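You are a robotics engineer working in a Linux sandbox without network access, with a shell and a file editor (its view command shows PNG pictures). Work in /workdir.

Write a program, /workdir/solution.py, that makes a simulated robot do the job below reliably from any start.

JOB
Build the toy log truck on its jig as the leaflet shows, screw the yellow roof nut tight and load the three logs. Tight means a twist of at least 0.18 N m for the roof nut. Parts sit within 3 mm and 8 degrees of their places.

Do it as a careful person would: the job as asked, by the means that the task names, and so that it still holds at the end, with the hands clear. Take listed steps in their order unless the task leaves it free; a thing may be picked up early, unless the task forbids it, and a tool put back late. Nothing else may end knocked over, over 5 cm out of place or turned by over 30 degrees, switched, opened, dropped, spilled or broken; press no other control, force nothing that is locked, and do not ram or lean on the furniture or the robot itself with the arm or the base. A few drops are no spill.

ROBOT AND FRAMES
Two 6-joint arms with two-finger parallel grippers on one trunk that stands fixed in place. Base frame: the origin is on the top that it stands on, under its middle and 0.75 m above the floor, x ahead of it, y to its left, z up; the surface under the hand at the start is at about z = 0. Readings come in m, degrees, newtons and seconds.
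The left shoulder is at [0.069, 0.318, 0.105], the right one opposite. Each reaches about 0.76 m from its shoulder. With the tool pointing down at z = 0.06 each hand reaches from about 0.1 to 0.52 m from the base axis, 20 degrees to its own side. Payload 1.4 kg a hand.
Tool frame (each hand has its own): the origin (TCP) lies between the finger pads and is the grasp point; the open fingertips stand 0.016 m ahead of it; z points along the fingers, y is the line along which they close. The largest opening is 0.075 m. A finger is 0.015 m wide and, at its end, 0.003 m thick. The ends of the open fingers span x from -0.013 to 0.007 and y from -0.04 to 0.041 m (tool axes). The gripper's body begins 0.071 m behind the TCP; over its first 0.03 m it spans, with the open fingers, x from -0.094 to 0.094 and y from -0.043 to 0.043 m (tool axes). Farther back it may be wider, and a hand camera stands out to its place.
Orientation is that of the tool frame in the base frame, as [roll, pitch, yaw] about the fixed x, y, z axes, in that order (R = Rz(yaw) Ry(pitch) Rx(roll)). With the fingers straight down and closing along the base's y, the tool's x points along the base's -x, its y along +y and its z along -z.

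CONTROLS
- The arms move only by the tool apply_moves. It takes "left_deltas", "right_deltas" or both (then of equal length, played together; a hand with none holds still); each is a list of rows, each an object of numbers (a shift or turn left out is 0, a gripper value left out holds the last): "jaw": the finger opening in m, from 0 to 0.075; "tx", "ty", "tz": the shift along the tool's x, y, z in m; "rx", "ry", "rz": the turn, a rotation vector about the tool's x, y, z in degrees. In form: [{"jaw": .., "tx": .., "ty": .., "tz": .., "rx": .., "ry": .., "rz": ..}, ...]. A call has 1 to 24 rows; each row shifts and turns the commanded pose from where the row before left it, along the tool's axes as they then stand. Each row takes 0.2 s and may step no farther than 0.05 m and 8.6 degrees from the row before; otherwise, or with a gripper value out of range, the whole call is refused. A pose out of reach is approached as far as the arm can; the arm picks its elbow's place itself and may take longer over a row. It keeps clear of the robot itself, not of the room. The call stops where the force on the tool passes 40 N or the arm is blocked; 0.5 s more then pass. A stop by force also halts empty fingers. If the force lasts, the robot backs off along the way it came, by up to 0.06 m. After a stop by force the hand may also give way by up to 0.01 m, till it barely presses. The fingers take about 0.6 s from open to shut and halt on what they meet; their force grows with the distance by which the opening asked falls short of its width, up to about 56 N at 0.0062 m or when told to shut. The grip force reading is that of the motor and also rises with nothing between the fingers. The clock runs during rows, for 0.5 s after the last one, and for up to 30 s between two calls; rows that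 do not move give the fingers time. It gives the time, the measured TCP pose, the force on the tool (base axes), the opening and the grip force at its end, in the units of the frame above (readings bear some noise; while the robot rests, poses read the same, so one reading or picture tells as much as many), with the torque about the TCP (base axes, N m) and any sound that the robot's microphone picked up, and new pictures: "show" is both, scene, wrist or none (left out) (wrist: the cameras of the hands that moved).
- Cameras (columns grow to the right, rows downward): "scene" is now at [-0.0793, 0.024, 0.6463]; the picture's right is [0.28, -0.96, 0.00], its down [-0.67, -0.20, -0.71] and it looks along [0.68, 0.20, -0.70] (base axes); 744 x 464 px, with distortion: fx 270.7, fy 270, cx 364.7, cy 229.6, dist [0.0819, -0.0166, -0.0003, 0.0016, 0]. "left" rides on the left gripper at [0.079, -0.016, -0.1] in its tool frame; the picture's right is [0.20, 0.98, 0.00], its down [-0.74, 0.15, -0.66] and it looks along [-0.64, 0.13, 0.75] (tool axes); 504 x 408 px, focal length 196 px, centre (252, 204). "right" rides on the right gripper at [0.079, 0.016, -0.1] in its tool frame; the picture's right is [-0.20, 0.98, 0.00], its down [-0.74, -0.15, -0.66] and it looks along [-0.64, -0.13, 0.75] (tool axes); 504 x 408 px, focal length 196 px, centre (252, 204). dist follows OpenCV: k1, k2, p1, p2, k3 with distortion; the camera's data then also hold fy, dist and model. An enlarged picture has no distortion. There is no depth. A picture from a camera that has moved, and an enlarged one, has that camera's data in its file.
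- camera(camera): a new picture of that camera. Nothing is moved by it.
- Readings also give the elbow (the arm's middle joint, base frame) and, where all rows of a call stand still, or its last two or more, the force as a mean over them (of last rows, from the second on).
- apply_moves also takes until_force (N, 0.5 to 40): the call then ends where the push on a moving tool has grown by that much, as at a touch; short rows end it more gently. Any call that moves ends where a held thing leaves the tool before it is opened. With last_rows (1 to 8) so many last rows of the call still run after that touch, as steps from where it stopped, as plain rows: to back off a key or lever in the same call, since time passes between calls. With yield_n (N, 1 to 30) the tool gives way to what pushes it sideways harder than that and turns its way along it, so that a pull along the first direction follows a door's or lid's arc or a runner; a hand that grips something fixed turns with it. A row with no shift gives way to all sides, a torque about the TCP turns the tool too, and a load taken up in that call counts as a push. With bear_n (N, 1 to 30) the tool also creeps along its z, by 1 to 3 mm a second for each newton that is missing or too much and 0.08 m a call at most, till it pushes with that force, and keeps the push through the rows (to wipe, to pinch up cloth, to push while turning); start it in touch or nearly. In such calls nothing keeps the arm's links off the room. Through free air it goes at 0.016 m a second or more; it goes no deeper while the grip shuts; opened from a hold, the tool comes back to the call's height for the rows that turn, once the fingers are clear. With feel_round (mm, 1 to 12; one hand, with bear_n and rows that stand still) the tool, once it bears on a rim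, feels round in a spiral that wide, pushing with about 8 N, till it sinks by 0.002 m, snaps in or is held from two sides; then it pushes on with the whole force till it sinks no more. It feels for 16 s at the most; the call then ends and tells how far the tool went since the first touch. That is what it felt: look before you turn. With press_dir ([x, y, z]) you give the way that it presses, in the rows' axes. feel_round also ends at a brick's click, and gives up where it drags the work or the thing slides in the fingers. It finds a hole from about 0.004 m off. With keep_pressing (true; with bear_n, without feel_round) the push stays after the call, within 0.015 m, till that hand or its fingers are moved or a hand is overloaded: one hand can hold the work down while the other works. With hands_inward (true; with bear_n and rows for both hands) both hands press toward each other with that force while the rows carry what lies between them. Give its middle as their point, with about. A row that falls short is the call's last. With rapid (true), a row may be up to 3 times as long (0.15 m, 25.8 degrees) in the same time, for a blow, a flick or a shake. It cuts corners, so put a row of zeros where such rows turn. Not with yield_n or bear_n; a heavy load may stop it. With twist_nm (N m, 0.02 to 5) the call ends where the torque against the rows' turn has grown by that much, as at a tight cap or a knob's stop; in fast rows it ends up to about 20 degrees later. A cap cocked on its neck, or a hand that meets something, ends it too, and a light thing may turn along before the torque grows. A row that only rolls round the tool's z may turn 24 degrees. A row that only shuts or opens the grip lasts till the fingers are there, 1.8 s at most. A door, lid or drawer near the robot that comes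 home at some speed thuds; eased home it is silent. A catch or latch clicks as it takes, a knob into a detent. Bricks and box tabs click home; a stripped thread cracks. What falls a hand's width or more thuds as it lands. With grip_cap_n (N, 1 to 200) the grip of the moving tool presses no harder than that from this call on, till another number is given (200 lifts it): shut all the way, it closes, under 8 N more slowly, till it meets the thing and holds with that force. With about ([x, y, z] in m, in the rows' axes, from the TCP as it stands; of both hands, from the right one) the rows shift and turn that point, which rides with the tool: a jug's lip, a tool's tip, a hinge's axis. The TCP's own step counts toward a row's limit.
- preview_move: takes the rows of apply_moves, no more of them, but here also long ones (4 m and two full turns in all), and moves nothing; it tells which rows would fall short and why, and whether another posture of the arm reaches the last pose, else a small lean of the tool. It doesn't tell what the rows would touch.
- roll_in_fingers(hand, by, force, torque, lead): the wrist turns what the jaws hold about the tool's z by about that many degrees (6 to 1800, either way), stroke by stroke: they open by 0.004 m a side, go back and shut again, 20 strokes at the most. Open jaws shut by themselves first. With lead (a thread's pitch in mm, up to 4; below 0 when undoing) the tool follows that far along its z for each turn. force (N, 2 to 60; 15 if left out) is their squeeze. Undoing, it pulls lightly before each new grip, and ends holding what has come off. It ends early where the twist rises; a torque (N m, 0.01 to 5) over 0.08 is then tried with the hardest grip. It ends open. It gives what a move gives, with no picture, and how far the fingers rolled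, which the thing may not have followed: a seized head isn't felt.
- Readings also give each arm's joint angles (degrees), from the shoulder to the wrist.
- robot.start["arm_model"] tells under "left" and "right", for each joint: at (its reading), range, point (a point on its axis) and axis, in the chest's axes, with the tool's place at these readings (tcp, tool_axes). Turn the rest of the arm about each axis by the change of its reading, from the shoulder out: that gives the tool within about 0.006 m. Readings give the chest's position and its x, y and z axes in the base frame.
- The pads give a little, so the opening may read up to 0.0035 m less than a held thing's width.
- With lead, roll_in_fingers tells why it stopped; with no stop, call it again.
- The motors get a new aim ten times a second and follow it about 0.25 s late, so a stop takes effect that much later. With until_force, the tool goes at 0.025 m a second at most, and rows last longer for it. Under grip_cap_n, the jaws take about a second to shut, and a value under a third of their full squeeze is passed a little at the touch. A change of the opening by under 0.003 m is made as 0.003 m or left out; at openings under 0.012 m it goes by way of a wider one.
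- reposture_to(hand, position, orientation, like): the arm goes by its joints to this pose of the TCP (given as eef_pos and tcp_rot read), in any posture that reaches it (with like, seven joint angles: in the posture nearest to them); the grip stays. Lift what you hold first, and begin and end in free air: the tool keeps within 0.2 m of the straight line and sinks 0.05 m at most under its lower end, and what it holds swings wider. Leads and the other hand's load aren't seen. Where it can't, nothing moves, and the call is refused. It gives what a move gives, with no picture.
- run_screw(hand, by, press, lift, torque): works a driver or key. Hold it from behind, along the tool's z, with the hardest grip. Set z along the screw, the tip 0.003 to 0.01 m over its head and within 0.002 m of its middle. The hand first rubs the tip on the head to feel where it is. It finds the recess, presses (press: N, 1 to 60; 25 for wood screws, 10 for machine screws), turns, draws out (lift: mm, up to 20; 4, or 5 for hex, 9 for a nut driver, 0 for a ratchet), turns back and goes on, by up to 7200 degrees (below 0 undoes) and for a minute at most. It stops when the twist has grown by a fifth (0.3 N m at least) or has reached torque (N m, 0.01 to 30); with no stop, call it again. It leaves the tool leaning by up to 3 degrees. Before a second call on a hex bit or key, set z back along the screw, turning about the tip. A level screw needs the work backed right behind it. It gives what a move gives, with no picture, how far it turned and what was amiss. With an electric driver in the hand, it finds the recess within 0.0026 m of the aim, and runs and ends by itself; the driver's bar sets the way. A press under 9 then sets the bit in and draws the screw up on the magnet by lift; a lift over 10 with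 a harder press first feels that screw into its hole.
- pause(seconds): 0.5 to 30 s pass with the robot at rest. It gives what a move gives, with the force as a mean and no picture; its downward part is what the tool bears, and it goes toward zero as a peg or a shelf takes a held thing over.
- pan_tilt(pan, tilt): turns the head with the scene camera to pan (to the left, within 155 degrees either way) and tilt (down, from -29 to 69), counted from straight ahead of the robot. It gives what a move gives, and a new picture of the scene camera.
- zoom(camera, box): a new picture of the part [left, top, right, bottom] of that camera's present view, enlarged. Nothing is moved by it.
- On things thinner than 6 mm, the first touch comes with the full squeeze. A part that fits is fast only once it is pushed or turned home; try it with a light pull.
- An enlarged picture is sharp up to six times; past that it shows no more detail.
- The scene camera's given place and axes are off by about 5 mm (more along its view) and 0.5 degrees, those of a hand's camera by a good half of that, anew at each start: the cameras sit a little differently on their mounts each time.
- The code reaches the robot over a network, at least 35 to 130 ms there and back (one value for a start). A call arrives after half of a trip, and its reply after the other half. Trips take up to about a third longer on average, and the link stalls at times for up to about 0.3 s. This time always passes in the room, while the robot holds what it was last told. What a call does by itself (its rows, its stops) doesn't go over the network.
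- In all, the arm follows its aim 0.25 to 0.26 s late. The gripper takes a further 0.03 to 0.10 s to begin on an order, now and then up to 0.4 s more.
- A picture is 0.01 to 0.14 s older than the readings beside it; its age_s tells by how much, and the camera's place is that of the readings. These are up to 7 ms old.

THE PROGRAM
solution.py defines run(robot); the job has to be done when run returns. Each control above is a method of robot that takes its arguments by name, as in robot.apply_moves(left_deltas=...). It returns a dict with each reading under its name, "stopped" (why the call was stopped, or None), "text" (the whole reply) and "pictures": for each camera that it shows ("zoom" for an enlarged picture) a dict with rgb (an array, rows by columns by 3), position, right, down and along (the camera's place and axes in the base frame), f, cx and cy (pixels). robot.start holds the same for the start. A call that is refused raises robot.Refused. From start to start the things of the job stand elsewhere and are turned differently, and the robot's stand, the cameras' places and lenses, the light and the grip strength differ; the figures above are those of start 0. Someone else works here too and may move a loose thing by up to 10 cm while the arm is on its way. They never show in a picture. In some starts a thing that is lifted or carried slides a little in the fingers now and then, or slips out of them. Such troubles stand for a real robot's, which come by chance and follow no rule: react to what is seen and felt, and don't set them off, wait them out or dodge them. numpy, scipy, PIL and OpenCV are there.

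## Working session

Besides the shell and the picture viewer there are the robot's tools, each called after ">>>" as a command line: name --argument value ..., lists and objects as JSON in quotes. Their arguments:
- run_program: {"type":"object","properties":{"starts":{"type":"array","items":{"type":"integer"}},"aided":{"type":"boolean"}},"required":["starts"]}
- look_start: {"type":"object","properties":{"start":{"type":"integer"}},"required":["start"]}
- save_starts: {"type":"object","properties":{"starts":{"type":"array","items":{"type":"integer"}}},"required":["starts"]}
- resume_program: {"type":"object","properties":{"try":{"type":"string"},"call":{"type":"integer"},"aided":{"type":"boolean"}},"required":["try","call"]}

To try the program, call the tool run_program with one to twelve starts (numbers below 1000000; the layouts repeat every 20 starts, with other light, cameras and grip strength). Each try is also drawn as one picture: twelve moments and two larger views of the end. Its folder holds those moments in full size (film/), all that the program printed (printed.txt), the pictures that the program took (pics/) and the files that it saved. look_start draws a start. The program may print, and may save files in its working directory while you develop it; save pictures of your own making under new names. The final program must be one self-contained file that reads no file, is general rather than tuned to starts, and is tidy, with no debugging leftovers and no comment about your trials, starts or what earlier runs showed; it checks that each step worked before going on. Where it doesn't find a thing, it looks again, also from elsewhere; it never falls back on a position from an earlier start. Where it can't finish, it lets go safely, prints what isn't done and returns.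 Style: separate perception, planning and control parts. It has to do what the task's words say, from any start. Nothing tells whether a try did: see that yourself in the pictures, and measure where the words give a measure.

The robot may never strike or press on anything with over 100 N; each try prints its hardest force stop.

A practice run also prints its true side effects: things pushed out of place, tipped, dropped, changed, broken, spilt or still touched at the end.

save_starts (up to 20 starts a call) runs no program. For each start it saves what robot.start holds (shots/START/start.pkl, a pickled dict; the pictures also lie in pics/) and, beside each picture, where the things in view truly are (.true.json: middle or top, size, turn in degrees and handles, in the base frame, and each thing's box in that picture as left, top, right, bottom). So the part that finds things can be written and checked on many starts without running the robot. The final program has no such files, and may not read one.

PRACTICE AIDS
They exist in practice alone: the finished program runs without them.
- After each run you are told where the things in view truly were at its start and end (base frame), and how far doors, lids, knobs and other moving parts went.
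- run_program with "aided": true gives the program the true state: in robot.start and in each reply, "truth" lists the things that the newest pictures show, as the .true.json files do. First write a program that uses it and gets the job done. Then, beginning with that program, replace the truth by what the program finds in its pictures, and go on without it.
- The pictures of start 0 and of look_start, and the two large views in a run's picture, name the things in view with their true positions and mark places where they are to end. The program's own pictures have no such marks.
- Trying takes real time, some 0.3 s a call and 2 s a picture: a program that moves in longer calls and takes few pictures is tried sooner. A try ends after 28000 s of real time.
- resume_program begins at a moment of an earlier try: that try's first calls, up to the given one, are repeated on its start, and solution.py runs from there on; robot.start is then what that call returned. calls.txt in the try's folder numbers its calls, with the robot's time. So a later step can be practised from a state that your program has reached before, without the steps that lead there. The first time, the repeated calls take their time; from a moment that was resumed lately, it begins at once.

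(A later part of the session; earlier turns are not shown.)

```bash
cd /workdir; cat src/i_planner.py src/j_arm.py src/f_kinematics.py
```

```text
# ======================================================================================================
# Planning: grasps, and ways for the hand
# ======================================================================================================

LIFT = 40 * MM
TAKING_ROOM, LEAVING_ROOM = 7.5 * MM, 3.0 * MM
GRIP_DEPTHS = {2.0: 0.0, 6.0: 0.1, 9.0: 0.3, 11.0: 0.8, 12.5: 2.0}
JOINT_MARGIN = 4 * DEG


@dataclass(eq=False)
class Grasp:
    """The tool's pose in the frame of the thing that it holds, and the point between the pads."""
    tool: np.ndarray
    point: np.ndarray
    width: float
    cost: float

    def opening(self, room):
        return round(float(np.clip(self.width + 2 * room, 0.014, 0.075)), 3)

    def turned(self, symmetry):
        return Grasp(symmetry @ self.tool, transform(symmetry, self.point), self.width, self.cost)


@lru_cache(maxsize=None)
def grasps_of(kind):
    grasps, angles = [], np.arange(0, 360, 10 if len(kind.symmetries) >= ROUND else 3) * DEG
    for grip, sign, (depth, cost) in itertools.product(kind.grips, (-1, 1), GRIP_DEPTHS.items()):
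        closing, point = sign * grip.closing, np.multiply(grip.point, MM)
        ways = [rotation(closing * angle) @ np.roll(closing, 1) for angle in angles]
        for along in ways if grip.along is None else [grip.along]:
            tool = frame(point - depth * MM * along, np.column_stack([cross(closing, along), closing, along]))
            grasps.append(Grasp(tool, point, grip.width * MM, grip.cost + cost))
    return grasps


@lru_cache(maxsize=None)
def fits_between_pads(kind, grasp):
    return gap(hand_shape(round(grasp.width + 1.5 * MM, 4)), grasp.tool, [(kind.shape, np.eye(4))], MM) > 0


class Station:
    """A pose at which a thing is taken or left, with the cost of each grasp there in each of the thing's symmetries.

    The costs begin as lower bounds, and take in collisions and sight only as the search comes to them.
    """

    def __init__(self, bench, thing, pose, room, lift=LIFT, most_lean=75 * DEG):
        self.bench, self.thing, self.pose, self.room, self.lift = bench, thing, pose, room, lift
        self.grasps = grasps_of(thing.kind)
        tools = pose @ np.array(thing.kind.symmetries) @ np.array([grasp.tool for grasp in self.grasps])[:, None]
        lean = np.arccos(np.clip(-tools[..., 2, 2], -1, 1))
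        possible = lean < most_lean
        tools, hand = tools[possible], hand_shape(self.grasps[0].opening(room))
        outermost = hand.points[ConvexHull(hand.points).vertices]
        floor = (tools[:, 2, :3] @ outermost.T).min(1) + tools[:, 2, 3] - bench.level(pose[:3, 3])
        joints, lifted = (bench.hand.joints_for(raised(tools, height)) for height in (0, lift))
        margin = np.minimum(bench.kinematics.margin(joints), bench.kinematics.margin(lifted))
        costs = ((lean[possible] / 0.6) ** 2 + (joints[:, 5] / 3) ** 2
                 + np.maximum(1.5 - margin / (10 * DEG), 0) + np.maximum(1 - floor / (3 * MM), 0))
        self.costs = np.full(lean.shape, np.inf, np.float32)
        self.costs[possible] = np.where((margin > JOINT_MARGIN) & (floor > 0), costs, np.inf)
        self.costs += np.float32([[grasp.cost / 2] for grasp in self.grasps])
        self.checked = np.zeros(lean.shape, bool)
        self.least, self.doubt = self.costs.min(1), 0.0

    def best(self, index):
        return self.grasps[index].turned(self.thing.kind.symmetries[self.costs[index].argmin()])

    def confirm(self, index):
        """Whether a grasp's least cost was final. If not it is worked out, and the hope for the others sinks a little."""
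        entry = index, self.costs[index].argmin()
        if self.checked[entry]:
            return True
        self.checked[entry] = True
        if fits_between_pads(self.thing.kind, self.grasps[index]):
            self.costs[entry] += self.surroundings_cost(self.best(index)) - self.doubt
        else:
            self.costs[index] = np.inf
        if np.isfinite(self.costs[entry]):
            self.doubt += 0.015
            self.costs[~self.checked] += 0.015
        self.least = self.costs.min(1)
        return False

    def surroundings_cost(self, grasp):
        """What a grasp loses by passing close to other things, and by their hiding the thing from the hand camera."""
        bench, shape, hand = self.bench, self.thing.shape, hand_shape(grasp.opening(self.room))
        tool, bodies, room = self.pose @ grasp.tool, bench.obstacles(self.thing), 8 * MM
        for height in np.linspace(0, self.lift, 3 + int(self.lift / 0.04)):
            pose = raised(tool, height)
            room = gap(hand, pose, bodies + bench.own_limbs(pose), room)
            if room < 1.2 * MM or gap(hand, pose, [(shape, self.pose), *bench.ground()], MM) < 0:
                return np.inf
        points, eye = transform(self.pose, shape.probes[::3]), transform(tool, bench.mount[:3, 3])
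        hidden = np.any([other.hides(transform(inverse(pose), points), transform(inverse(pose), eye))
                         for other, pose in bodies], 0)
        return (1 - room / (8 * MM)) * 2 + hidden.mean() * 2


@dataclass
class Transfer:
    """How a thing is taken, and the hand's pose where it is left: on its seat, or on the mat to be taken anew."""
    grasp: Grasp
    hand: np.ndarray
    destination: np.ndarray
    lift: float
    direct: bool


def cheapest_chain(start, layers, goal):
    """The cheapest hops from start to goal through one (leave, take, cost) of each layer: (take, leave, grasp index)."""
    while True:
        holding, choices = goal.least, []
        for layer in reversed(layers):
            onward = np.array([take.least for _, take, _ in layer]) + holding
            totals = np.array([leave.least + cost for leave, _, cost in layer]) + onward.min(1)[:, None]
            choices.insert(0, (totals.argmin(0), onward.argmin(1)))
            holding = totals.min(0)
        take, index, hops = start, (start.least + holding).argmin(), []
        if not np.isfinite(start.least[index] + holding[index]):
            return None
        for layer, (stop_for, grasp_after) in zip(layers, choices):
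            hops.append((take, layer[stop_for[index]][0], index))
            take, index = layer[stop_for[index]][1], grasp_after[stop_for[index]]
        hops.append((take, goal, index))
        if all([station.confirm(index) for take, leave, index in hops for station in (take, leave)]):
            return hops


class Planner:
    def __init__(self, bench):
        self.bench, self.kinematics = bench, bench.kinematics

    def transfer(self, thing, seat):
        """The next hop that brings a thing to its seat, by way of up to two stops on the mat if need be."""
        bench = self.bench
        start = Station(bench, thing, thing.world(), TAKING_ROOM)
        goal = Station(bench, thing, raised(bench.seat_pose(seat), seat.drop * MM), LEAVING_ROOM,
                       (seat.gates[0] - seat.drop + 10) * MM, (15 if seat.screwed else 75) * DEG)
        hops = cheapest_chain(start, [], goal)
        if hops is None:
            stops = self.stops(thing)
            hops = stops and (cheapest_chain(start, [stops], goal) or cheapest_chain(start, [stops, stops], goal))
        if not hops:
            return None
        take, leave, index = hops[0]
        return Transfer(take.best(index), leave.pose @ leave.best(index).tool, leave.pose, leave.lift, leave is goal)

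    def free_spot(self, thing):
        """The place on the mat with the most room round it, within easy reach."""
        bench = self.bench
        x, y = (np.arange(-size / 2 + 50, size / 2 - 49, 20) * MM for size in MAT_SIZE)
        spots = transform(bench.one(MAT).pose, [(*spot, MAT_TOP * MM) for spot in itertools.product(x, y)])
        points = np.vstack([transform(pose, shape.probes[::5]) for shape, pose in bench.obstacles(thing)])
        room = np.linalg.norm(spots[:, None, :2] - points[:, :2], axis=2).min(1)
        reach = np.linalg.norm((spots - self.kinematics.base)[:, :2], axis=1)
        return spots[np.argmax(np.minimum(room, thing.shape.radius + 0.09) - 0.5 * np.maximum(np.abs(reach - 0.32) - 0.04, 0))]

    def stops(self, thing):
        """(leave, take, cost) for each steady way to put a thing down at a free spot."""
        bench, shape, spot, stops = self.bench, thing.shape, self.free_spot(thing), []
        for rest in (rest for rest in thing.kind.rests if rest.period or rest.forgives):
            for yaw in np.arange(0, max(rest.period, 1), 30) * DEG:
                pose = rest.pose(0, 0, spot[2], yaw)
                pose = shifted(pose, (spot - transform(pose, shape.middle)) * (1, 1, 0))
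                if gap(shape, pose, bench.obstacles(thing)) < 12 * MM:
                    continue
                take = Station(bench, thing, pose, TAKING_ROOM)
                stops.append((take, take, 0.0))
                for way in np.arange(0, 360, 90 if rest.period else 30) * DEG if rest.forgives else ():
                    leaning = nudged(pose, np.r_[0, 0, 0, rotation(Z * (yaw + way)) @ X * rest.forgives * DEG])
                    leaning = raised(leaning, spot[2] - transform(leaning, shape.points)[:, 2].min())
                    stops.append((Station(bench, thing, leaning, TAKING_ROOM), take, 1.0))
        return stops

    def reachable(self, poses):
        return self.kinematics.margin(self.bench.hand.joints_for(np.asarray(poses))) > DEG

    def lifted(self, pose, height):
        """The pose at a greater height, with the fingers leaning outward as far as the arm needs for that."""
        outward = unit((pose[:3, 3] - self.kinematics.base) * (1, 1, 0))
        poses = np.array([nudged(pose, np.r_[0, 0, max(height - pose[2, 3], 0), cross(outward, Z) * lean * DEG])
                          for lean in range(0, 60, 3)])
        return poses[np.argmax(self.kinematics.margin(self.bench.hand.joints_for(poses)) > JOINT_MARGIN)]

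    def line(self, start, end):
        step = difference(end, start)
        count = int(np.linalg.norm(step[:3]) / 0.012 + np.linalg.norm(step[3:]) / (6 * DEG)) + 1
        return [nudged(start, step * share) for share in np.arange(1, count + 1) / count]

    def swing(self, start, end):
        """Poses along which all joints turn evenly."""
        first, last = self.kinematics.inverse(start), self.kinematics.inverse(end)
        count = int(np.abs(last - first) @ (0.35, 0.3, 0.3, 0.1, 0.1, 0.12) / 0.014) + 1
        return [self.kinematics.forward(first + (last - first) * share) for share in np.arange(1, count + 1) / count]

    def room(self, pose, limit):
        """The room round the hand and what it holds."""
        bench, held = self.bench, self.bench.held()
        bodies = bench.obstacles(held) + bench.own_limbs(pose) + bench.ground()
        limit = gap(hand_shape(round(bench.opening, 3)), pose, bodies, limit)
        return limit if held is None else gap(held.shape, pose @ held.pose, bodies, limit)

    def lowest(self, pose):
        """The height of the lowest point of the hand and what it holds."""
        held = self.bench.held()
        bodies = [(hand_shape(0.075), pose)] + ([] if held is None else [(held.shape, pose @ held.pose)])
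        return min(transform(body_pose, shape.points)[:, 2].min() for shape, body_pose in bodies)

    def turned_about(self, pose, point, angles):
        return np.array([frame(point) @ turn(Z, angle) @ frame(-point) @ pose for angle in angles])

    def stroke(self, pose, point):
        """How far the hand can turn about the upright through a point: (clockwise, anticlockwise)."""
        limits = []
        for way in (-1, 1):
            angles = way * np.arange(0, 120, 4) * DEG
            joints = self.bench.hand.joints_for(raised(self.turned_about(pose, point, angles), 2 * MM))
            limits.append(angles[max(np.cumprod(self.kinematics.margin(joints) > JOINT_MARGIN).sum() - 1, 0)])
        return limits

    def way_up(self, rise):
        start = self.bench.hand.pose
        return [self.lifted(start, start[2, 3] + height) for height in np.linspace(0, rise, 5)[1:]]

    def route(self, goal):
        """Poses that lead the hand to a goal: up, across and down. It crosses above things that it may not know of."""
        start = self.bench.hand.pose
        unknown = 0.085 if self.bench.one(CHASSIS) else 0.15
        first_room, last_room = (self.room(pose, 0.012) - 1.5 * MM for pose in (start, goal))
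        for wanted, height in itertools.product((0.018, 0.009), np.arange(0.1, 0.32, 0.015)):
            first, last = self.lifted(start, height), self.lifted(goal, height)
            up, down = self.line(start, first), self.line(last, goal)
            if min(self.lowest(first), self.lowest(last)) > unknown and self.reachable([first, last, *down]).all():
                across = self.swing(first, last)
                needs = [(pose, wanted) for pose in across] + [(pose, first_room) for pose in up]
                if all(self.room(pose, need) >= need for pose, need in needs + [(pose, last_room) for pose in down]):
                    return up + across + down
        return None


# ======================================================================================================
# Control: the working arm
# ======================================================================================================

class Mishap(Exception):
    """A step did not work out."""


class Arm:
    """Brings the true hand to poses. `aim` is the commanded pose, which the soft joints trail by droop and friction."""
    FRICTION = 0.17 * DEG

    def __init__(self, robot, bench):
        self.robot, self.bench, self.hand, self.kinematics = robot, bench, bench.hand, bench.kinematics
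        self.reply, self.aim, self.droop = robot.start, tool_reading(robot.start), np.zeros(6)

    def _note(self, reply):
        self.reply, self.bench.opening = reply, reply["left_width"]
        self.bench.belief.move_hand(self.hand, tool_reading(reply))

    def _rows(self, aims):
        """Rows that pass through the aims, skipping those that one row can span."""
        def span(aim):
            length, angle = distance(aim, last)
            return max(length / 0.035, angle / (8.4 * DEG))

        rows, last = [], self.aim
        for aim, following in zip(aims, [*aims[1:], None]):
            if following is not None and span(following) < 1:
                continue
            count = int(span(aim)) + 1
            step = difference(aim, last) / count
            for _ in range(count):
                local = step.reshape(2, 3) @ last[:3, :3]
                rows.append(dict(zip(("tx", "ty", "tz", "rx", "ry", "rz"), np.r_[local[0], local[1] / DEG].tolist())))
                last = nudged(last, step)
        return rows + [{}]

    def _play(self, joint_aims, **options):
        """Commands the joints through a series of angles."""
        if not np.isfinite(joint_aims).all():
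            raise Mishap("a pose is out of reach")
        aims = [self.kinematics.forward(joints) for joints in joint_aims]
        rows = self._rows(aims)
        for first in range(0, len(rows), 24):
            self._note(self.robot.apply_moves(left_deltas=rows[first:first + 24], **options))
            if self.reply["stopped"] or "out of reach" in self.reply["text"]:
                self.aim = tool_reading(self.reply)
                if options and "twist" in self.reply["text"]:
                    return
                raise Mishap(f"the arm was stopped ({self.reply['stopped'] or 'out of reach'})")
        self.aim = aims[-1]

    def follow(self, poses, free=True, **options):
        """Moves through true hand poses in one go, learning the droop if in free air: the step still missing."""
        joints = np.array([self.hand.joints, *(self.hand.joints_for(pose) for pose in poses)])
        aims = joints[1:] + self.droop
        aims[-1] += self.FRICTION * np.tanh((joints[-1] - joints[-2]) / (0.2 * DEG))
        self._play(aims, **options)
        if free:
            trust = min(0.25 + np.abs(joints[-1] - joints[0]).max() / (30 * DEG), 0.75)
            self.droop += trust * np.clip(joints[-1] - self.hand.joints, -DEG / 2, DEG / 2)
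        return difference(poses[-1], self.hand.pose)

    def settle(self, pose, tolerance=0.8 * MM, tries=3):
        """Corrects in free air until the hand is at a pose."""
        for _ in range(tries):
            length, angle = distance(pose, self.hand.pose)
            if length < tolerance and angle < 0.5 * DEG:
                break
            self.follow([pose])

    def lower(self, pose, stride, give):
        """Comes straight down onto a pose in strides, till the hand stays back by more than `give`: the lag."""
        drop, lag = self.hand.pose[2, 3] - pose[2, 3], 0.0
        for height in np.linspace(drop, 0, max(int(drop / stride), 0) + 2)[1:]:
            lag = -self.follow([raised(pose, height)], free=False)[2]
            if lag > give:
                return lag + height
        return lag

    def push(self, pose, most):
        """Commands the hand ever farther below a pose, by `most` at the most, till it gets there; then it eases off."""
        for depth in np.arange(4 * MM, most + MM, 4 * MM):
            if self.hand.pose[2, 3] - pose[2, 3] < MM:
                break
            self.follow([raised(pose, -depth)], free=False)
        self.ease(pose)

    def ease(self, pose):
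        """Stops pressing: commands a pose at the height that the hand has."""
        self.follow([raised(pose, self.hand.pose[2, 3] - pose[2, 3])], free=False)

    def jaw(self, opening):
        if opening == 0 or abs(opening - self.bench.opening) > 2 * MM:
            self._note(self.robot.apply_moves(left_deltas=[{"jaw": float(opening)}]))


# ======================================================================================================
# The arm's model
# ======================================================================================================

def angle_about(axis, a, b):
    """The turn about an axis that brings a into line with b; a and b may be stacks of vectors."""
    return np.arctan2(np.sum((a @ skew(axis).T) * b, -1), np.sum(a * b, -1) - (a @ axis) * (b @ axis))


def spin(axis, angles, vectors):
    """Stacks of vectors turned about an axis by their angles."""
    along = (vectors @ axis)[..., None] * axis
    return along + (vectors - along) * np.cos(angles)[..., None] + vectors @ skew(axis).T * np.sin(angles)[..., None]


class Kinematics:
    """Six joints: a turn about the upright, three parallel pitches, and two wrist axes that meet."""

    def __init__(self, model, chest):
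        self.used = [i for i, axis in enumerate(model["axis"]) if any(axis)]
        self.rest = np.array(model["at"])[self.used] * DEG
        self.limits = np.array(model["range"])[self.used] * DEG
        self.points = transform(chest, np.array(model["point"])[self.used])
        self.axes = unit(np.array(model["axis"])[self.used]) @ chest[:3, :3].T
        self.tool = chest @ frame(model["tcp"], Rotation.from_matrix(np.transpose(model["tool_axes"])).as_matrix())
        self.wrist = self.points[5] + self.axes[5] * (self.axes[5] @ (self.points[4] - self.points[5]))
        self.base = self.points[0]

    def joint_motion(self, joint, change):
        axes = rotation(self.axes[joint] * change)
        return frame(self.points[joint] - axes @ self.points[joint], axes)

    def links(self, joints):
        """How far each link has moved from where it lies in the model."""
        motions = [self.joint_motion(i, change) for i, change in enumerate(joints - self.rest)]
        return list(itertools.accumulate(motions, np.matmul))

    def forward(self, joints):
        return self.links(joints)[-1] @ self.tool

    def screws(self, joints):
        """A point on each joint's axis, and the axis."""
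        links = self.links(joints)
        points = np.array([transform(link, point) for link, point in zip(links, self.points)])
        return points, np.array([link[:3, :3] @ axis for link, axis in zip(links, self.axes)])

    def inverse(self, poses):
        """The joint angles with the elbow up for a pose or a stack of poses; NaN beyond the arm's length."""
        motions = poses @ inverse(self.tool)
        upright, normal, bend, roll = self.axes[[0, 1, 4, 5]]
        wrist = motions[..., :3, :3] @ self.wrist + motions[..., :3, 3] - self.base
        swing = angle_about(upright, self.wrist - self.base, wrist)
        aimed, sideways = (spin(upright, -swing, motions[..., :3, :3] @ axis) for axis in (roll, bend))
        pitch = angle_about(normal, roll, aimed)
        bent = angle_about(bend, roll, spin(normal, -pitch, aimed))
        rolled = angle_about(roll, bend, spin(bend, -bent, spin(normal, -pitch, sideways)))
        upper, lower = self.points[2] - self.points[1], self.points[3] - self.points[2]
        span = spin(upright, -swing, wrist) + self.base - self.points[1] - spin(normal, pitch, self.wrist - self.points[3])
        cosine = (np.sum(span ** 2, -1) - upper @ upper - lower @ lower) / (2 * np.sqrt((upper @ upper) * (lower @ lower)))
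        at_rest = angle_about(normal, upper, lower)
        elbow = np.sign(at_rest) * np.arccos(np.where(np.abs(cosine) < 0.97, cosine, np.nan)) - at_rest
        shoulder = angle_about(normal, upper + spin(normal, elbow, lower), span)
        joints = self.rest + np.stack([swing, shoulder, elbow, pitch - shoulder - elbow, bent, rolled], -1)
        return (joints + np.pi) % (2 * np.pi) - np.pi

    def margin(self, joints):
        """The least angle left to a joint's end."""
        return np.nan_to_num(np.minimum(joints - self.limits[:, 0], self.limits[:, 1] - joints).min(-1), nan=-np.pi)

    def limbs(self):
        """Rough shapes of the foot, the upper arm and the forearm, each with the link that carries it."""
        def limb(start, end, radius):
            axes, length = rotation_between(Z, unit(end - start)), np.linalg.norm(end - start) / MM
            rod = turned([(radius, -radius * 0.7), (radius, length + radius * 0.7)], corners=8)
            return Shape().solid(transform(frame(start / MM, axes), rod), "black")

        foot = self.base * (1, 1, 0)
        return [(limb(foot, foot + Z * self.points[1, 2], 50), 0), (limb(self.points[1], self.points[2], 45), 1),
                (limb(self.points[2], self.points[3], 55), 2), (limb(self.points[3], self.wrist, 40), 3)]


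def tool_axes(facing, lean=0.0):
    """Fingers down, the camera looking along `facing`, and the fingers leaning that way by `lean`."""
    return rotation(Z * facing) @ rotation(-Y * lean) @ np.diag([-1.0, 1.0, -1.0])
```

```bash
cd /workdir; cat src/e_detect.py; cat tmp/hook.py; cat tmp/resume.py; cat tmp/show.py
```

```text
# ======================================================================================================
# Perception: finding things whose place is not known
# ======================================================================================================

RESTING = spread((15, 15, 0.3), (0.2, 0.2, 10))


def find_mat(view):
    """The mat's pose and colour: the rectangle of its size that is bluest against the table round it."""
    cell, best = 4 * MM, (-np.inf,)
    grid = (np.mgrid[0:420, 0:420].transpose(1, 2, 0) - 210) * cell
    size = np.round(np.array(MAT_SIZE[::-1]) * MM / cell).astype(int)
    shades = tones(view.smooth)
    blueness = np.clip(np.median(shades[..., 1:].sum(2)) - shades[..., 1:].sum(2), -0.15, 0.45)
    for yaw in np.arange(-90, 90, 1.5) * DEG:
        plan = frame((0.35, 0.15, 0), rotation(Z * yaw))
        points = transform(plan, np.dstack([grid, np.full(grid.shape[:2], MAT_TOP * MM)]))
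        pixels, depths = view.project(points)
        seen = np.float32(view.contains(pixels) & (depths > 0))
        blue = cv2.remap(blueness, np.float32(pixels), None, cv2.INTER_LINEAR) * seen
        (inner, inner_count), (whole, whole_count) = (
            [cv2.boxFilter(image, -1, size + extra, normalize=False) for image in (blue, seen)] for extra in (0, 10))
        score = inner / size.prod() - (whole - inner + 0.3 * 500) / (whole_count - inner_count + 500)
        if score.max() > best[0]:
            middle = points[np.unravel_index(score.argmax(), score.shape)]
            best = score.max(), frame(middle * (1, 1, 0), plan[:3, :3])
    return (best[1], mat_colour(view, best[1], ())) if best[0] > 0.08 else None


def mat_colour(view, mat_pose, screens):
    """The bare mat's colour in a view, if enough of it shows."""
    points = view.on_level((np.mgrid[0:16, 0:12].reshape(2, -1).T + 0.5) / (16, 12) * view.size, MAT_TOP * MM)
    local = transform(inverse(mat_pose), points)
    points = points[np.all(np.abs(local[:, :2]) < np.array(MAT_SIZE) * MM / 2 - 0.015, 1) & (view.project(points)[1] > 0)]
    for shape, pose in screens:
        points = points[~shape.hides(transform(inverse(pose), points), transform(inverse(pose), view.pose[:3, 3]))]
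    if len(points) < 12:
        return None
    colours = view.read(view.project(points)[0])
    return np.median(colours[colours[:, 2] / colours[:, 0] >= np.median(colours[:, 2] / colours[:, 0])], 0)


def paint_blobs(view, paint, zone):
    """(middle, half size, area) of each patch of a paint within a mask."""
    likely = view.paint_map(list(PAINTS).index(paint))[MAP_BORDER:-MAP_BORDER, MAP_BORDER:-MAP_BORDER]
    mask = cv2.morphologyEx(np.uint8(likely > 0.6) & zone, cv2.MORPH_OPEN, np.ones((3, 3), np.uint8))
    stats = cv2.connectedComponentsWithStats(mask)[2][1:]
    return [(row[:2] + row[2:4] / 2, row[2:4].max() / 2, row[4]) for row in stats]


def paint_cover(view, kind, pose):
    """The share of a thing's silhouette that has its paint."""
    mask = view.silhouette(kind.shape.solids[kind.spotted], pose) > 0
    likely = view.paint_map(list(PAINTS).index(kind.paint))[MAP_BORDER:-MAP_BORDER, MAP_BORDER:-MAP_BORDER]
    return likely[mask].sum() / max(mask.sum(), 1)


def detect(view, kind, rest, level_at, zone, screens):
    """Fits of a kind, lying in one way on the mat or the table, to the patches of its paint."""
    painted = np.vstack([solid.points for solid in kind.shape.solids[kind.spotted]])
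    anchor = (painted.min(0) + painted.max(0)) / 2
    fits = []
    for middle, half_size, area in paint_blobs(view, kind.paint, zone):
        height = transform(rest.pose(0, 0, 0, 0), anchor)[2]
        level = level_at(view.on_level(middle, height + MAT_TOP * MM / 2))
        place = view.on_level(middle, height + level)
        if not 0.05 < view.project(place)[1] < 1.3:
            continue
        poses = [rest.pose(0, 0, level, yaw * DEG) for yaw in np.arange(0, max(rest.period, 1), 6)]
        poses = [shifted(pose, place - transform(pose, anchor)) for pose in poses]
        areas = [cv2.contourArea(cv2.convexHull(np.float32(view.project(transform(pose, painted))[0]))) for pose in poses]
        if not 0.3 * min(areas) < area < 4.5 * max(areas):
            continue
        factor = max(kind.shape.radius * view.scale(place) / 45, 1)
        coarse = view.reduced(factor)
        found = [slide(coarse, kind.shape, pose, RESTING, 0.7 * half_size / factor + 5) for pose in poses]
        found.sort(key=lambda item: -item[0])
        for score, pose in found[:5]:
            if score > max(0.15, 0.75 * found[0][0]):
                prior = Fit(pose, RESTING)
                fits.append(refine(view, kind.shape, prior, refine(coarse, kind.shape, prior, pose, screens).pose, screens))
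    return fits


# ---- dev hook -------------------------------------------------------------------------------------
import pickle, time, traceback
np.set_printoptions(precision=2, suppress=True, linewidth=220)
VIEWS = []; MOVES = []; T0 = time.time(); STATE = {}
OUT = open('log.txt', 'w')
def say(*a): print(f"[{STATE.get('t', 0):6.1f} c{STATE.get('n', 0)}]", *a, file=OUT, flush=True)
def mm(step): return np.r_[step[:3] / MM, step[3:] / DEG].round(1).tolist()
def snap(bench): return dict(things=[(t.kind.name, t.world().copy(), t.parent is bench.hand) for t in bench.things], hand=bench.hand.pose.copy(), opening=bench.opening, joints=bench.hand.joints.copy(), errors=bench.hand.errors.copy(), mount=bench.cameras['left'].pose.copy(), scene=bench.cameras['scene'].pose.copy())
_picture = Eyes.picture
def picture(self, camera, points=None):
    v = _picture(self, camera, points); STATE['bench'] = self.bench
    v.log = dict(i=len(VIEWS), camera=camera, jpg=cv2.imencode('.jpg', v.rgb.clip(0, 255).astype('u1')[:, :, ::-1], [1, 96, cv2.IMWRITE_JPEG_SAMPLING_FACTOR, cv2.IMWRITE_JPEG_SAMPLING_FACTOR_444])[1], focal=v.focal, centre=v.centre, before=snap(self.bench), pose0=v.pose, pose=v.pose, after=snap(self.bench), fits=[], tag=STATE.get('tag', ''), call=STATE.get('n', 0))
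    VIEWS.append(v.log); return v
Eyes.picture = picture
_sight = Eyes.sight
def sight(self, view, camera, thing, doubt=None):
    prior = self.belief.expect(thing, self.bench.cameras[camera])
    f = _sight(self, view, camera, thing, doubt)
    view.log['fits'].append((thing.kind.name, f.support, f.count, difference(f.pose, prior.pose), np.sqrt(np.diag(prior.spread)), np.sqrt(np.diag(f.spread))))
    view.log.update(pose=view.pose, after=snap(self.bench)); return f
Eyes.sight = sight
_study = Eyes.study
def study(self, view, camera, *a, **k):
    fits = _study(self, view, camera, *a, **k)
    say(f"  v{view.log['i']} {camera} f{view.focal:.0f}", '; '.join(f"{n[:5]} {s:.2f}/{c} d{np.linalg.norm(d[:3]) / MM:.1f},{np.linalg.norm(d[3:]) / DEG:.1f}" for n, s, c, d, _, _ in view.log['fits'] if c))
    return fits
Eyes.study = study
_note = Arm._note
def note(self, reply):
    _note(self, reply); STATE['t'] = reply.get('time', 0)
Arm._note = note
_play = Arm._play
def play(self, joint_aims, **k):
    q0 = self.hand.joints.copy(); a0 = self.kinematics.inverse(self.aim)
    try: _play(self, joint_aims, **k)
    except Mishap: say('BLOCKED', self.reply['text'][:300]); raise
    MOVES.append(dict(q0=q0, a0=a0, aims=np.array(joint_aims), q=self.hand.joints.copy(), force=self.reply['left_force'], moment=self.reply['left_moment'], tag=STATE.get('tag', ''), t=STATE['t']))
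Arm._play = play
class Counting:
    def __init__(s, r): s._r = r; s.start = r.start; s.Refused = r.Refused
    def __getattr__(s, n):
        f = getattr(s._r, n)
        def call(**k):
            STATE['n'] = STATE.get('n', 0) + 1
            r = f(**k)
            if 'truth' in r and r['truth']: STATE['truth'] = r['truth']
            if 'sound' in r.get('text', '').lower() or 'hear' in r.get('text', '').lower(): say('SOUND', [l for l in r['text'].split('\n') if 'sound' in l.lower() or 'hear' in l.lower()])
            return r
        return call
def guarded(main):
    def run(robot):
        try: main(Counting(robot))
        except BaseException: print(traceback.format_exc()[-900:])
        finally:
            pickle.dump(dict(log=VIEWS, moves=MOVES), open('log.pkl', 'wb')); print(f'cpu {time.process_time():.0f}s wall {time.time() - T0:.0f}s calls', STATE.get('n'), 'pics', len(VIEWS))
    return run
def report(bench):
    for t in bench.things:
        p = t.world(); say('   ', t.kind.name, (transform(p, t.shape.middle) / MM).round(1), f'yaw {heading(p) / DEG:.1f} z-axis', p[:3, 2])
def wrap(cls, name, before=None, after=None):
    f = getattr(cls, name)
    def g(self, *a, **k):
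        if before: before(self, *a, **k)
        try: r = f(self, *a, **k)
        except Mishap as m:
            if not hasattr(m, 'said'): m.said = 1; say('MISHAP in', name, m); print(f"c{STATE.get('n')} v{len(VIEWS)} MISHAP {STATE.get('tag')} {name}: {m}")
            raise
        if after: after(self, r, *a, **k)
        return r
    setattr(cls, name, g)
def descr(p): return f"({p[0,3]/MM:.0f},{p[1,3]/MM:.0f},{p[2,3]/MM:.0f}) face {np.arctan2(-p[1,0],-p[0,0])/DEG:.0f} lean {np.arccos(-p[2,2])/DEG:.0f}"
import io, base64, zlib
SHARED = {n: v for n, v in list(globals().items()) if isinstance(v, Kind)}; SHARED.update({n + '.shape': v.shape for n, v in list(SHARED.items())})
def freeze(b):
    ids = {id(v): n for n, v in SHARED.items()}; ids[id(b.arm.robot)] = 'robot'; f = io.BytesIO(); p = pickle.Pickler(f); p.persistent_id = lambda o: ids.get(id(o))
    lenses = {c: dict(l, rgb=np.zeros(l['rgb'].shape, 'u1')) for c, l in b.eyes.lenses.items()}
    p.dump(dict(bench=vars(b.bench) | dict(idle_hand=b.bench.idle_hand[1], limbs=None, kinematics=None, hand=None, belief=None, cameras=None, things=None), kin=vars(b.bench.kinematics), cov=b.belief.covariance,
                nodes=[(type(n).__name__, {k: (b.belief.nodes.index(v) if k == 'parent' and v is not None else v) for k, v in vars(n).items() if k != 'kinematics'}, n in b.bench.things) for n in b.belief.nodes],
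                lenses=lenses, colours=b.eyes.mat_colours, arm={k: v for k, v in vars(b.arm).items() if k in ('aim', 'droop')}, seated={s.name: b.belief.nodes.index(t) for s, t in b.seated.items()}))
    return zlib.compress(f.getvalue())
def thaw(blob, robot, steps):
    u = pickle.Unpickler(io.BytesIO(zlib.decompress(blob))); u.persistent_load = lambda n: robot if n == 'robot' else SHARED[n]; d = u.load()
    start = pickle.loads(zlib.decompress(base64.b64decode(START0))); real = robot.start; robot.start = start; b = Builder(robot); robot.start = real
    bench = b.bench; vars(bench.kinematics).update(d['kin']); bench.limbs = bench.kinematics.limbs(); bench.mount = d['bench']['mount']; bench.opening = d['bench']['opening']; bench.idle_hand = (bench.idle_hand[0], d['bench']['idle_hand'])
    nodes = b.belief.nodes
    for i, (cls, v, live) in enumerate(d['nodes']):
        if i >= len(nodes): nodes.append(Thing(v['kind'], v['pose']))
        vars(nodes[i]).update(v)
        if live: bench.things.append(nodes[i])
    for n in nodes: n.parent = None if n.parent is None else nodes[n.parent]
    b.belief.covariance = d['cov']; b.eyes.lenses = d['lenses']; b.eyes.mat_colours = d['colours']; vars(b.arm).update(d['arm']); b.arm.reply = real
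    b.seated = {s: nodes[d['seated'][s.name]] for s in steps if s.name in d['seated']}
    return b
def _tag(self, seat): STATE['tag'] = seat.name; open(f"state_{STATE.get('n', 0)}.bin", 'wb').write(freeze(self)); say('=====', seat.name, f'cpu {time.process_time():.0f} wall {time.time() - T0:.0f}')
wrap(Builder, 'install', _tag)
wrap(Builder, 'get_to_know_the_bench', None, lambda s, r: report(s.bench))
wrap(Planner, 'transfer', None, lambda s, r, t, seat: r and say('plan', descr(t.world() @ r.grasp.tool), '->', descr(r.hand), 'direct' if r.direct else 'STOP', f'w {r.grasp.width / MM:.0f} cost {r.grasp.cost:.1f}'))
wrap(Arm, 'follow', None, lambda s, r, poses, free=True, **k: say('    move', len(poses), descr(s.hand.pose), 'miss', mm(r), 'F', s.reply['left_force'], '' if free else 'guarded'))
wrap(Arm, 'jaw', None, lambda s, r, w: say('    jaw', w, s.bench.opening))
wrap(Builder, 'take', None, lambda s, r, t, g: say('taken', mm(difference(t.pose, t.kind.twin(inverse(g.tool), t.pose)))))
wrap(Builder, 'watch_seat', None, lambda s, r, t, seat, tr, h: say('  seat', f'h {h / MM:.1f}', mm(s.off_seat(t, seat)), 'in hand', mm(difference(t.pose, t.kind.twin(inverse(tr.grasp.tool), t.pose)))))
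wrap(Builder, 'pass_gate', lambda s, t, seat, tr, g: say('gate', g))
wrap(Builder, 'check_seat', None, lambda s, r, t, seat: say('CHECK', seat.name, r, mm(s.off_seat(t, seat))))
for _n in ('travel', 'find', 'watch_loose', 'watch_held', 'slide_down', 'put_on_mat'): wrap(Builder, _n)
run = guarded(run)
# resume.py RUN CALL [extra.py...] -> builds solution.py that goes on from that state
import sys,glob,base64,pickle,zlib,subprocess,numpy as np
f=glob.glob(f'/workdir/runs/{sys.argv[1]}*/state_{sys.argv[2]}.bin')[0]
st=pickle.load(open('/workdir/shots/0/start.pkl','rb'))
for p in st['pictures'].values(): p['rgb']=np.zeros(p['rgb'].shape,'u1')
open('/workdir/tmp/resumed.py','w').write(f"""
START0 = {base64.b64encode(zlib.compress(pickle.dumps(st)))!r}
BLOB = {base64.b64encode(open(f,'rb').read())!r}
def main(robot):
    STATE['n'] = {sys.argv[2]}; steps = leaflet_steps(); b = thaw(base64.b64decode(BLOB), robot, steps); b.get_to_know_the_bench = lambda: None; b.build(steps)
run = guarded(main)
""")
subprocess.run(['/workdir/build.sh','tmp/hook.py','tmp/resumed.py',*sys.argv[3:]])
# show.py RUN cols scale idx...   (idx: n, nb = before fit, nr = raw)
exec(open('/workdir/tmp/lib.py').read())
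KINDS={k.name:k for k in list(globals().values()) if isinstance(k,Kind)}
def load(run): return pickle.load(open(glob.glob(f'/workdir/runs/{run}*/log.pkl')[0],'rb'))
def view_of(e,when='after'): return View(np.float32(cv2.imdecode(e['jpg'],1)[:,:,::-1]),e['focal'],e['centre'],e['pose'] if when=='after' else e['pose0'])
def render(e,mode,scale):
    when='before' if mode=='b' else 'after'; v=view_of(e,when); s=e[when]
    items=[(KINDS[n].shape,p) for n,p,h in s['things']]+[(finger_shape(s['opening']),s['hand'])]
    if e['camera']=='scene' and mode!='r':
        b=Bench(pickle.load(open('/workdir/shots/0/start.pkl','rb'))); b.hand.joints=s['joints']; b.hand.correct(s['errors']); b.opening=s['opening']; items=items[:-1]+b.robot_screens('scene')
    im=draw(v,[] if mode=='r' else items,scale)
    cv2.putText(im,f"{e['i']}{mode} {e['tag']} c{e['call']}",(3,14),0,0.5,(0,255,255),1); return im
if __name__=='__main__' and len(sys.argv)>4:
    L=load(sys.argv[1])['log']; ims=[]
    for a in sys.argv[4:]:
        mode=a[-1] if a[-1] in 'br' else ''; ims.append(render(L[int(a.rstrip('br'))],mode,float(sys.argv[3])))
    mont(ims,int(sys.argv[2]),'/workdir/tmp/m.png')
```

```bash
cd /workdir; cat src/c_edges.py
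```

```text
# ======================================================================================================
# Perception: pictures, and fitting shapes to their edges
# ======================================================================================================

def tones(colours):
    logs = np.log(colours + 10)
    return np.stack([logs.mean(-1), logs[..., 0] - logs[..., 1], logs[..., 1] - logs[..., 2]], -1)


def likeness(shades, ranges):
    """How well tones agree with the ranges of paints, from 0 to 1."""
    excess = np.maximum(np.maximum(ranges[..., 0] - shades, shades - ranges[..., 1]), 0)
    return np.exp(-0.5 * np.sum((excess / np.float32([0.15, 0.04, 0.05])) ** 2, -1))


PAINT_RANGES = np.float32(list(PAINTS.values()))
MAP_BORDER = 50


class View:
    """A picture without distortion, in balanced colours, with its camera's pose."""

    def __init__(self, rgb, focal, centre, pose):
        self.rgb, self.focal, self.centre, self.pose = rgb, focal, centre, pose
        self.size = np.array(rgb.shape[1::-1])
        self.smooth = cv2.GaussianBlur(rgb, (0, 0), 0.7)
        self._paint_maps = {}

    @classmethod
    def of(cls, picture, pose):
        return cls(np.float32(picture["rgb"]), picture["f"], np.array([picture["cx"], picture["cy"]]) - 0.5, pose)

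    def balanced(self, mat_colour):
        """The view with the mat at MAT_COLOUR; what is burnt out stays white."""
        gains = np.float32(MAT_COLOUR / mat_colour)
        burnt = np.clip((self.rgb.min(2, keepdims=True) - 200) / 45, 0, 1)
        return View(self.rgb * (gains + burnt * (gains.max() - gains)), self.focal, self.centre, self.pose)

    def reduced(self, factor):
        if factor < 1.2:
            return self
        rgb = cv2.resize(self.rgb, None, fx=1 / factor, fy=1 / factor, interpolation=cv2.INTER_AREA)
        return View(rgb, self.focal / factor, (self.centre + 0.5) / factor - 0.5, self.pose)

    @cached_property
    def tones(self):
        return tones(self.smooth)

    def paint_map(self, paint):
        if paint not in self._paint_maps:
            self._paint_maps[paint] = np.pad(likeness(self.tones, PAINT_RANGES[paint]), MAP_BORDER)
        return self._paint_maps[paint]

    @cached_property
    def edge_maps(self):
        """How much each pixel lies on an edge, for eight directions of the edge's normal."""
        dx, dy = (cv2.Sobel(self.smooth, cv2.CV_32F, *order) / 4 for order in ((1, 0), (0, 1)))
        level = (np.linalg.norm(self.smooth, axis=2) + 60) ** 2
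        xx, yy, xy = (np.einsum("vuc,vuc->vu", a, b) / level for a, b in ((dx, dx), (dy, dy), (dx, dy)))
        maps = []
        for angle in np.arange(8) * np.pi / 8:
            c, s = np.float32([np.cos(angle), np.sin(angle)])
            energy = np.maximum((c * c - 2 * s * s) * xx + (s * s - 2 * c * c) * yy + 6 * c * s * xy, 0)
            maps.append(np.pad(cv2.GaussianBlur(energy / (energy + np.float32(0.01)), (0, 0), 1.0), MAP_BORDER))
        return np.array(maps)

    def scale(self, point):
        """Pixels to a metre at a point."""
        return self.focal / max(self.project(point)[1], 0.03)

    def pixel_rates(self, points, directions, origin):
        """How the points' pixels move along the directions, for a step of the points about an origin."""
        local = transform(inverse(self.pose), points)
        depth = local[:, 2:]
        rates = np.c_[directions, -np.sum(directions * local[:, :2], 1) / depth[:, 0]] * self.focal / depth
        rates = rates @ self.pose[:3, :3].T
        return np.c_[rates, np.cross(points - origin, rates)]

    def project(self, points):
        """Pixels and depths of points."""
        local = transform(inverse(self.pose), points)
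        depth = np.maximum(local[..., 2], 5 * MM)
        return self.centre + self.focal * local[..., :2] / depth[..., None], local[..., 2]

    def ray(self, pixels):
        flat = (np.asarray(pixels) - self.centre) / self.focal
        return np.concatenate([flat, np.ones_like(flat[..., :1])], -1) @ self.pose[:3, :3].T

    def on_level(self, pixels, height):
        """Where the pixels' rays meet a level plane."""
        rays = self.ray(pixels)
        return self.pose[:3, 3] + rays * ((height - self.pose[2, 3]) / rays[..., 2:])

    def contains(self, pixels, margin=2):
        return np.all((pixels >= margin) & (pixels <= self.size - 1 - margin), -1)

    def silhouette(self, solids, pose):
        """The mask of the pixels that the solids cover."""
        mask = np.zeros(self.size[::-1], np.uint8)
        for solid in solids:
            cv2.fillConvexPoly(mask, cv2.convexHull(np.int32(self.project(transform(pose, solid.points))[0])), 1)
        return mask

    def read(self, pixels):
        flat = np.float32(pixels).reshape(len(pixels), -1, 2)
        values = cv2.remap(self.smooth, flat, None, cv2.INTER_LINEAR, borderMode=cv2.BORDER_REPLICATE)
        return values.reshape(pixels.shape[:-1] + (3,))


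@dataclass
class Samples:
    """Points on the visible edges of a shape, in the shape's frame."""
    points: np.ndarray
    tangents: np.ndarray
    inward: np.ndarray
    outline: np.ndarray
    paints: np.ndarray

    def __len__(self):
        return len(self.points)

    def select(self, keep):
        return Samples(*(value[keep] for value in vars(self).values()))

    def in_picture(self, view, pose):
        """Pixels, and the edges' normals in the picture, which point into the shape at its outline."""
        pixels = view.project(transform(pose, self.points))[0]
        along = unit(view.project(transform(pose, self.points + 0.2 * MM * self.tangents))[0] - pixels)
        inner = view.project(transform(pose, self.points + 0.2 * MM * self.inward))[0] - pixels
        normals = np.c_[-along[:, 1], along[:, 0]]
        return pixels, normals * np.where(np.sum(normals * inner, 1) < 0, -1, 1)[:, None]


def sample_edges(view, shape, pose, screens=(), spacing=4.0, most=200):
    """Evenly spread points on the edges that show; `screens` are other (shape, pose) that may hide them."""
    eye = transform(inverse(pose), view.pose[:3, 3])
    start, end = shape.points[shape.pairs[:, 0]], shape.points[shape.pairs[:, 1]]
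    facing = np.einsum("eki,ei->ek", shape.normals, unit(eye - (start + end) / 2))
    outline = (facing[:, 0] > 0) != (facing[:, 1] > 0)
    shown = outline | (~shape.rounded & (facing.min(1) > 0.1))
    first, first_depth = view.project(transform(pose, start))
    last, last_depth = view.project(transform(pose, end))
    shown &= (np.minimum(first_depth, last_depth) > 10 * MM)
    shown &= np.all(np.maximum(first, last) > 0, 1) & np.all(np.minimum(first, last) < view.size, 1)
    lengths = np.linalg.norm(last - first, axis=1) * shown
    ends = np.cumsum(lengths)
    spacing = max(spacing, ends[-1] / (4 * most))
    places = np.arange(spacing / 2, ends[-1], spacing)
    edge = np.searchsorted(ends, places)
    share = 1 - (ends[edge] - places) / lengths[edge]
    share = share * first_depth[edge] / (share * first_depth[edge] + (1 - share) * last_depth[edge])
    points = start[edge] + share[:, None] * (end - start)[edge]
    samples = Samples(points, unit(end - start)[edge], -shape.normals[edge].sum(1), outline[edge], shape.paints[edge])
    samples = samples.select(view.contains(view.project(transform(pose, points))[0]))
    if len(samples) > 2 * most:
        samples = samples.select(np.linspace(0, len(samples) - 1, 2 * most).astype(int))
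    samples = samples.select(~shape.hides(samples.points, eye))
    for screen, screen_pose in screens:
        change = inverse(screen_pose) @ pose
        samples = samples.select(~screen.hides(transform(change, samples.points), transform(change, eye)))
    return samples


def match_edges(view, samples, pixels, normals, slack):
    """For each sample, the offset along its normal to the likeliest edge, and that edge's quality from 0 to 1."""
    reach = int(np.ceil(2.5 * slack.max())) + 1
    line = pixels[:, None] + np.arange(-reach - 3, reach + 4)[:, None] * normals[:, None]
    along = np.c_[normals[:, 1], -normals[:, 0]][:, None]
    colours = sum(view.read(line + side * along) for side in (-1.5, 0, 1.5)) / 3
    slope = np.linalg.norm(colours[:, 3:-1] - colours[:, 1:-3], axis=2) * view.contains(line[:, 2:-2], 1)
    before, here, after = slope[:, :-2], slope[:, 1:-1], slope[:, 2:]
    peak = (here >= before) & (here > after)
    offsets = np.arange(-reach, reach + 1) + peak * (before - after) / 2 / np.minimum(before - 2 * here + after, -1e-6)
    energy = (here / (np.linalg.norm(colours[:, 3:-3], axis=2) + 60)) ** 2
    painted = likeness(tones(colours), PAINT_RANGES[samples.paints][:, None])
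    inside, outside = np.maximum(painted[:, 5:-1], painted[:, 6:]), np.maximum(painted[:, 1:-5], painted[:, :-6])
    painted = np.where(samples.outline[:, None], inside, np.maximum(inside, outside))
    quality = peak * energy / (energy + 0.002) * (0.1 + 0.9 * painted) * np.exp(-0.5 * (offsets / slack[:, None]) ** 2)
    best = np.arange(len(pixels)), quality.argmax(1)
    return offsets[best], quality[best]


@dataclass
class Fit:
    """A pose with its covariance; support is the share of the `count` edge samples that the picture confirms."""
    pose: np.ndarray
    spread: np.ndarray
    support: float = 0.0
    count: int = 0


def model_error(view, points, origin):
    """What no number of samples removes: the covariance of a pose due to small flaws of the model."""
    middle = points.mean(0)
    extent = max(np.sqrt(np.mean(np.sum((points - middle) ** 2, 1))), 3 * MM)
    flaw = np.hypot(0.12 * MM, 0.2 / view.scale(middle))
    sight = middle - view.pose[:3, 3]
    error = np.diag([flaw ** 2] * 3 + [(flaw / extent) ** 2] * 3)
    error[:3, :3] += np.outer(sight, sight) * (1.5 * flaw / extent) ** 2
    return carry(origin - middle) @ error @ carry(origin - middle).T


def refine(view, shape, prior, start, screens):
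    """Draws a shape from `start` onto the picture's edges, weighing them against the prior fit."""
    pose, known, covariance = start, np.linalg.inv(prior.spread), prior.spread
    for stage, most_slack in enumerate((3.5, 2.5, 1.6, 1.0, 0.5)):
        if stage in (0, 2):
            samples = sample_edges(view, shape, pose, screens)
        if len(samples) < 10:
            return Fit(prior.pose, prior.spread)
        points = transform(pose, samples.points)
        pixels, normals = samples.in_picture(view, pose)
        rates = view.pixel_rates(points, normals, pose[:3, 3])
        doubt = np.sqrt(np.einsum("ni,ij,nj->n", rates, prior.spread, rates))
        least = np.hypot(0.9, 0.2 * MM * view.scale(points.mean(0)))
        offsets, quality = match_edges(view, samples, pixels, normals, np.hypot(least, np.minimum(doubt, most_slack)))
        weighted = rates.T * quality ** 2 / least ** 2
        discount = np.linalg.inv(np.eye(6) + weighted @ rates @ model_error(view, points, pose[:3, 3]))
        covariance = np.linalg.inv(known + discount @ weighted @ rates)
        pose = nudged(pose, covariance @ (discount @ weighted @ offsets + known @ difference(prior.pose, pose)))
    return Fit(pose, (covariance + covariance.T) / 2, float(quality.mean()), len(samples))


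def slide(view, shape, pose, covariance, reach, screens=()):
    """Slides the shape's drawing over the picture by up to `reach` pixels: the best (score, pose)."""
    samples = sample_edges(view, shape, pose, screens, most=60)
    if len(samples) < 10:
        return 0.0, pose
    pixels, normals = samples.in_picture(view, pose)
    direction = np.round(np.arctan2(normals[:, 1], normals[:, 0]) * 8 / np.pi).astype(int) % 8
    reach = int(min(reach, MAP_BORDER - 4))
    window = (2 * reach + 1,) * 2
    spots, inner = (np.round(pixels + depth * normals).astype(int) + MAP_BORDER - reach for depth in (0, 2.5))
    votes = sliding_window_view(view.edge_maps, window, (1, 2))[direction, spots[:, 1], spots[:, 0]]
    for paint in np.unique(samples.paints):
        own = (samples.paints == paint) & samples.outline
        votes[own] *= 0.1 + 0.9 * sliding_window_view(view.paint_map(paint), window)[inner[own, 1], inner[own, 0]]
    scores = (votes * np.where(samples.outline, 1, 0.5)[:, None, None]).sum(0) / (len(samples) + 5)
    anchor = samples.points.mean(0)
    goal = view.project(transform(pose, anchor))[0] + np.unravel_index(scores.argmax(), scores.shape)[::-1] - reach
    for _ in range(3):
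        point = transform(pose, anchor)
        rates = view.pixel_rates(np.array([point, point]), np.eye(2), pose[:3, 3])
        miss = np.linalg.solve(rates @ covariance @ rates.T + 0.25 * np.eye(2), goal - view.project(point)[0])
        pose = nudged(pose, covariance @ rates.T @ miss)
    return float(scores.max()), pose


def best_fit(view, shape, prior, starts, screens):
    fits = [refine(view, shape, prior, start, screens) for start in starts]
    return max(fits, key=lambda fit: fit.support * fit.count / (fit.count + 10) - 0.004 * surprise(fit, prior))


def surprise(fit, prior):
    step = difference(fit.pose, prior.pose)
    return step @ np.linalg.solve(prior.spread, step)


def align(view, shape, prior, screens):
    """The shape's pose in a view, searched as widely as the prior's covariance asks."""
    samples = sample_edges(view, shape, prior.pose, screens, most=60)
    if len(samples) < 10:
        return Fit(prior.pose, prior.spread)
    points = transform(prior.pose, samples.points)
    rates = np.array([view.pixel_rates(points, np.tile(way, (len(points), 1)), prior.pose[:3, 3]) for way in np.eye(2)])
    common = rates.mean(1)
    shift, warp = (np.sqrt(np.mean(np.einsum("...i,ij,...j->...", part, prior.spread, part)))
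                   for part in (common, rates - common[:, None]))
    starts = [prior.pose]
    if max(shift, warp) > 2:
        factor = np.clip(max(warp / 3, shift / 12), 1, 4)
        coarse = view.reduced(factor)
        gain = prior.spread @ common.T @ np.linalg.inv(common @ prior.spread @ common.T)
        steps = np.random.default_rng(0).multivariate_normal(np.zeros(6), 1.5 * prior.spread, int(min(warp * 6, 40)))
        guesses = [prior.pose] + [nudged(prior.pose, step - gain @ common @ step) for step in steps]
        found = [slide(coarse, shape, guess, prior.spread, 3 * shift / factor + 2, screens) for guess in guesses]
        starts += [pose for _, pose in sorted(found, key=lambda item: -item[0])[:3]]
        if coarse is not view:
            starts = [refine(coarse, shape, prior, start, screens).pose for start in starts]
    return best_fit(view, shape, prior, starts, screens)
```

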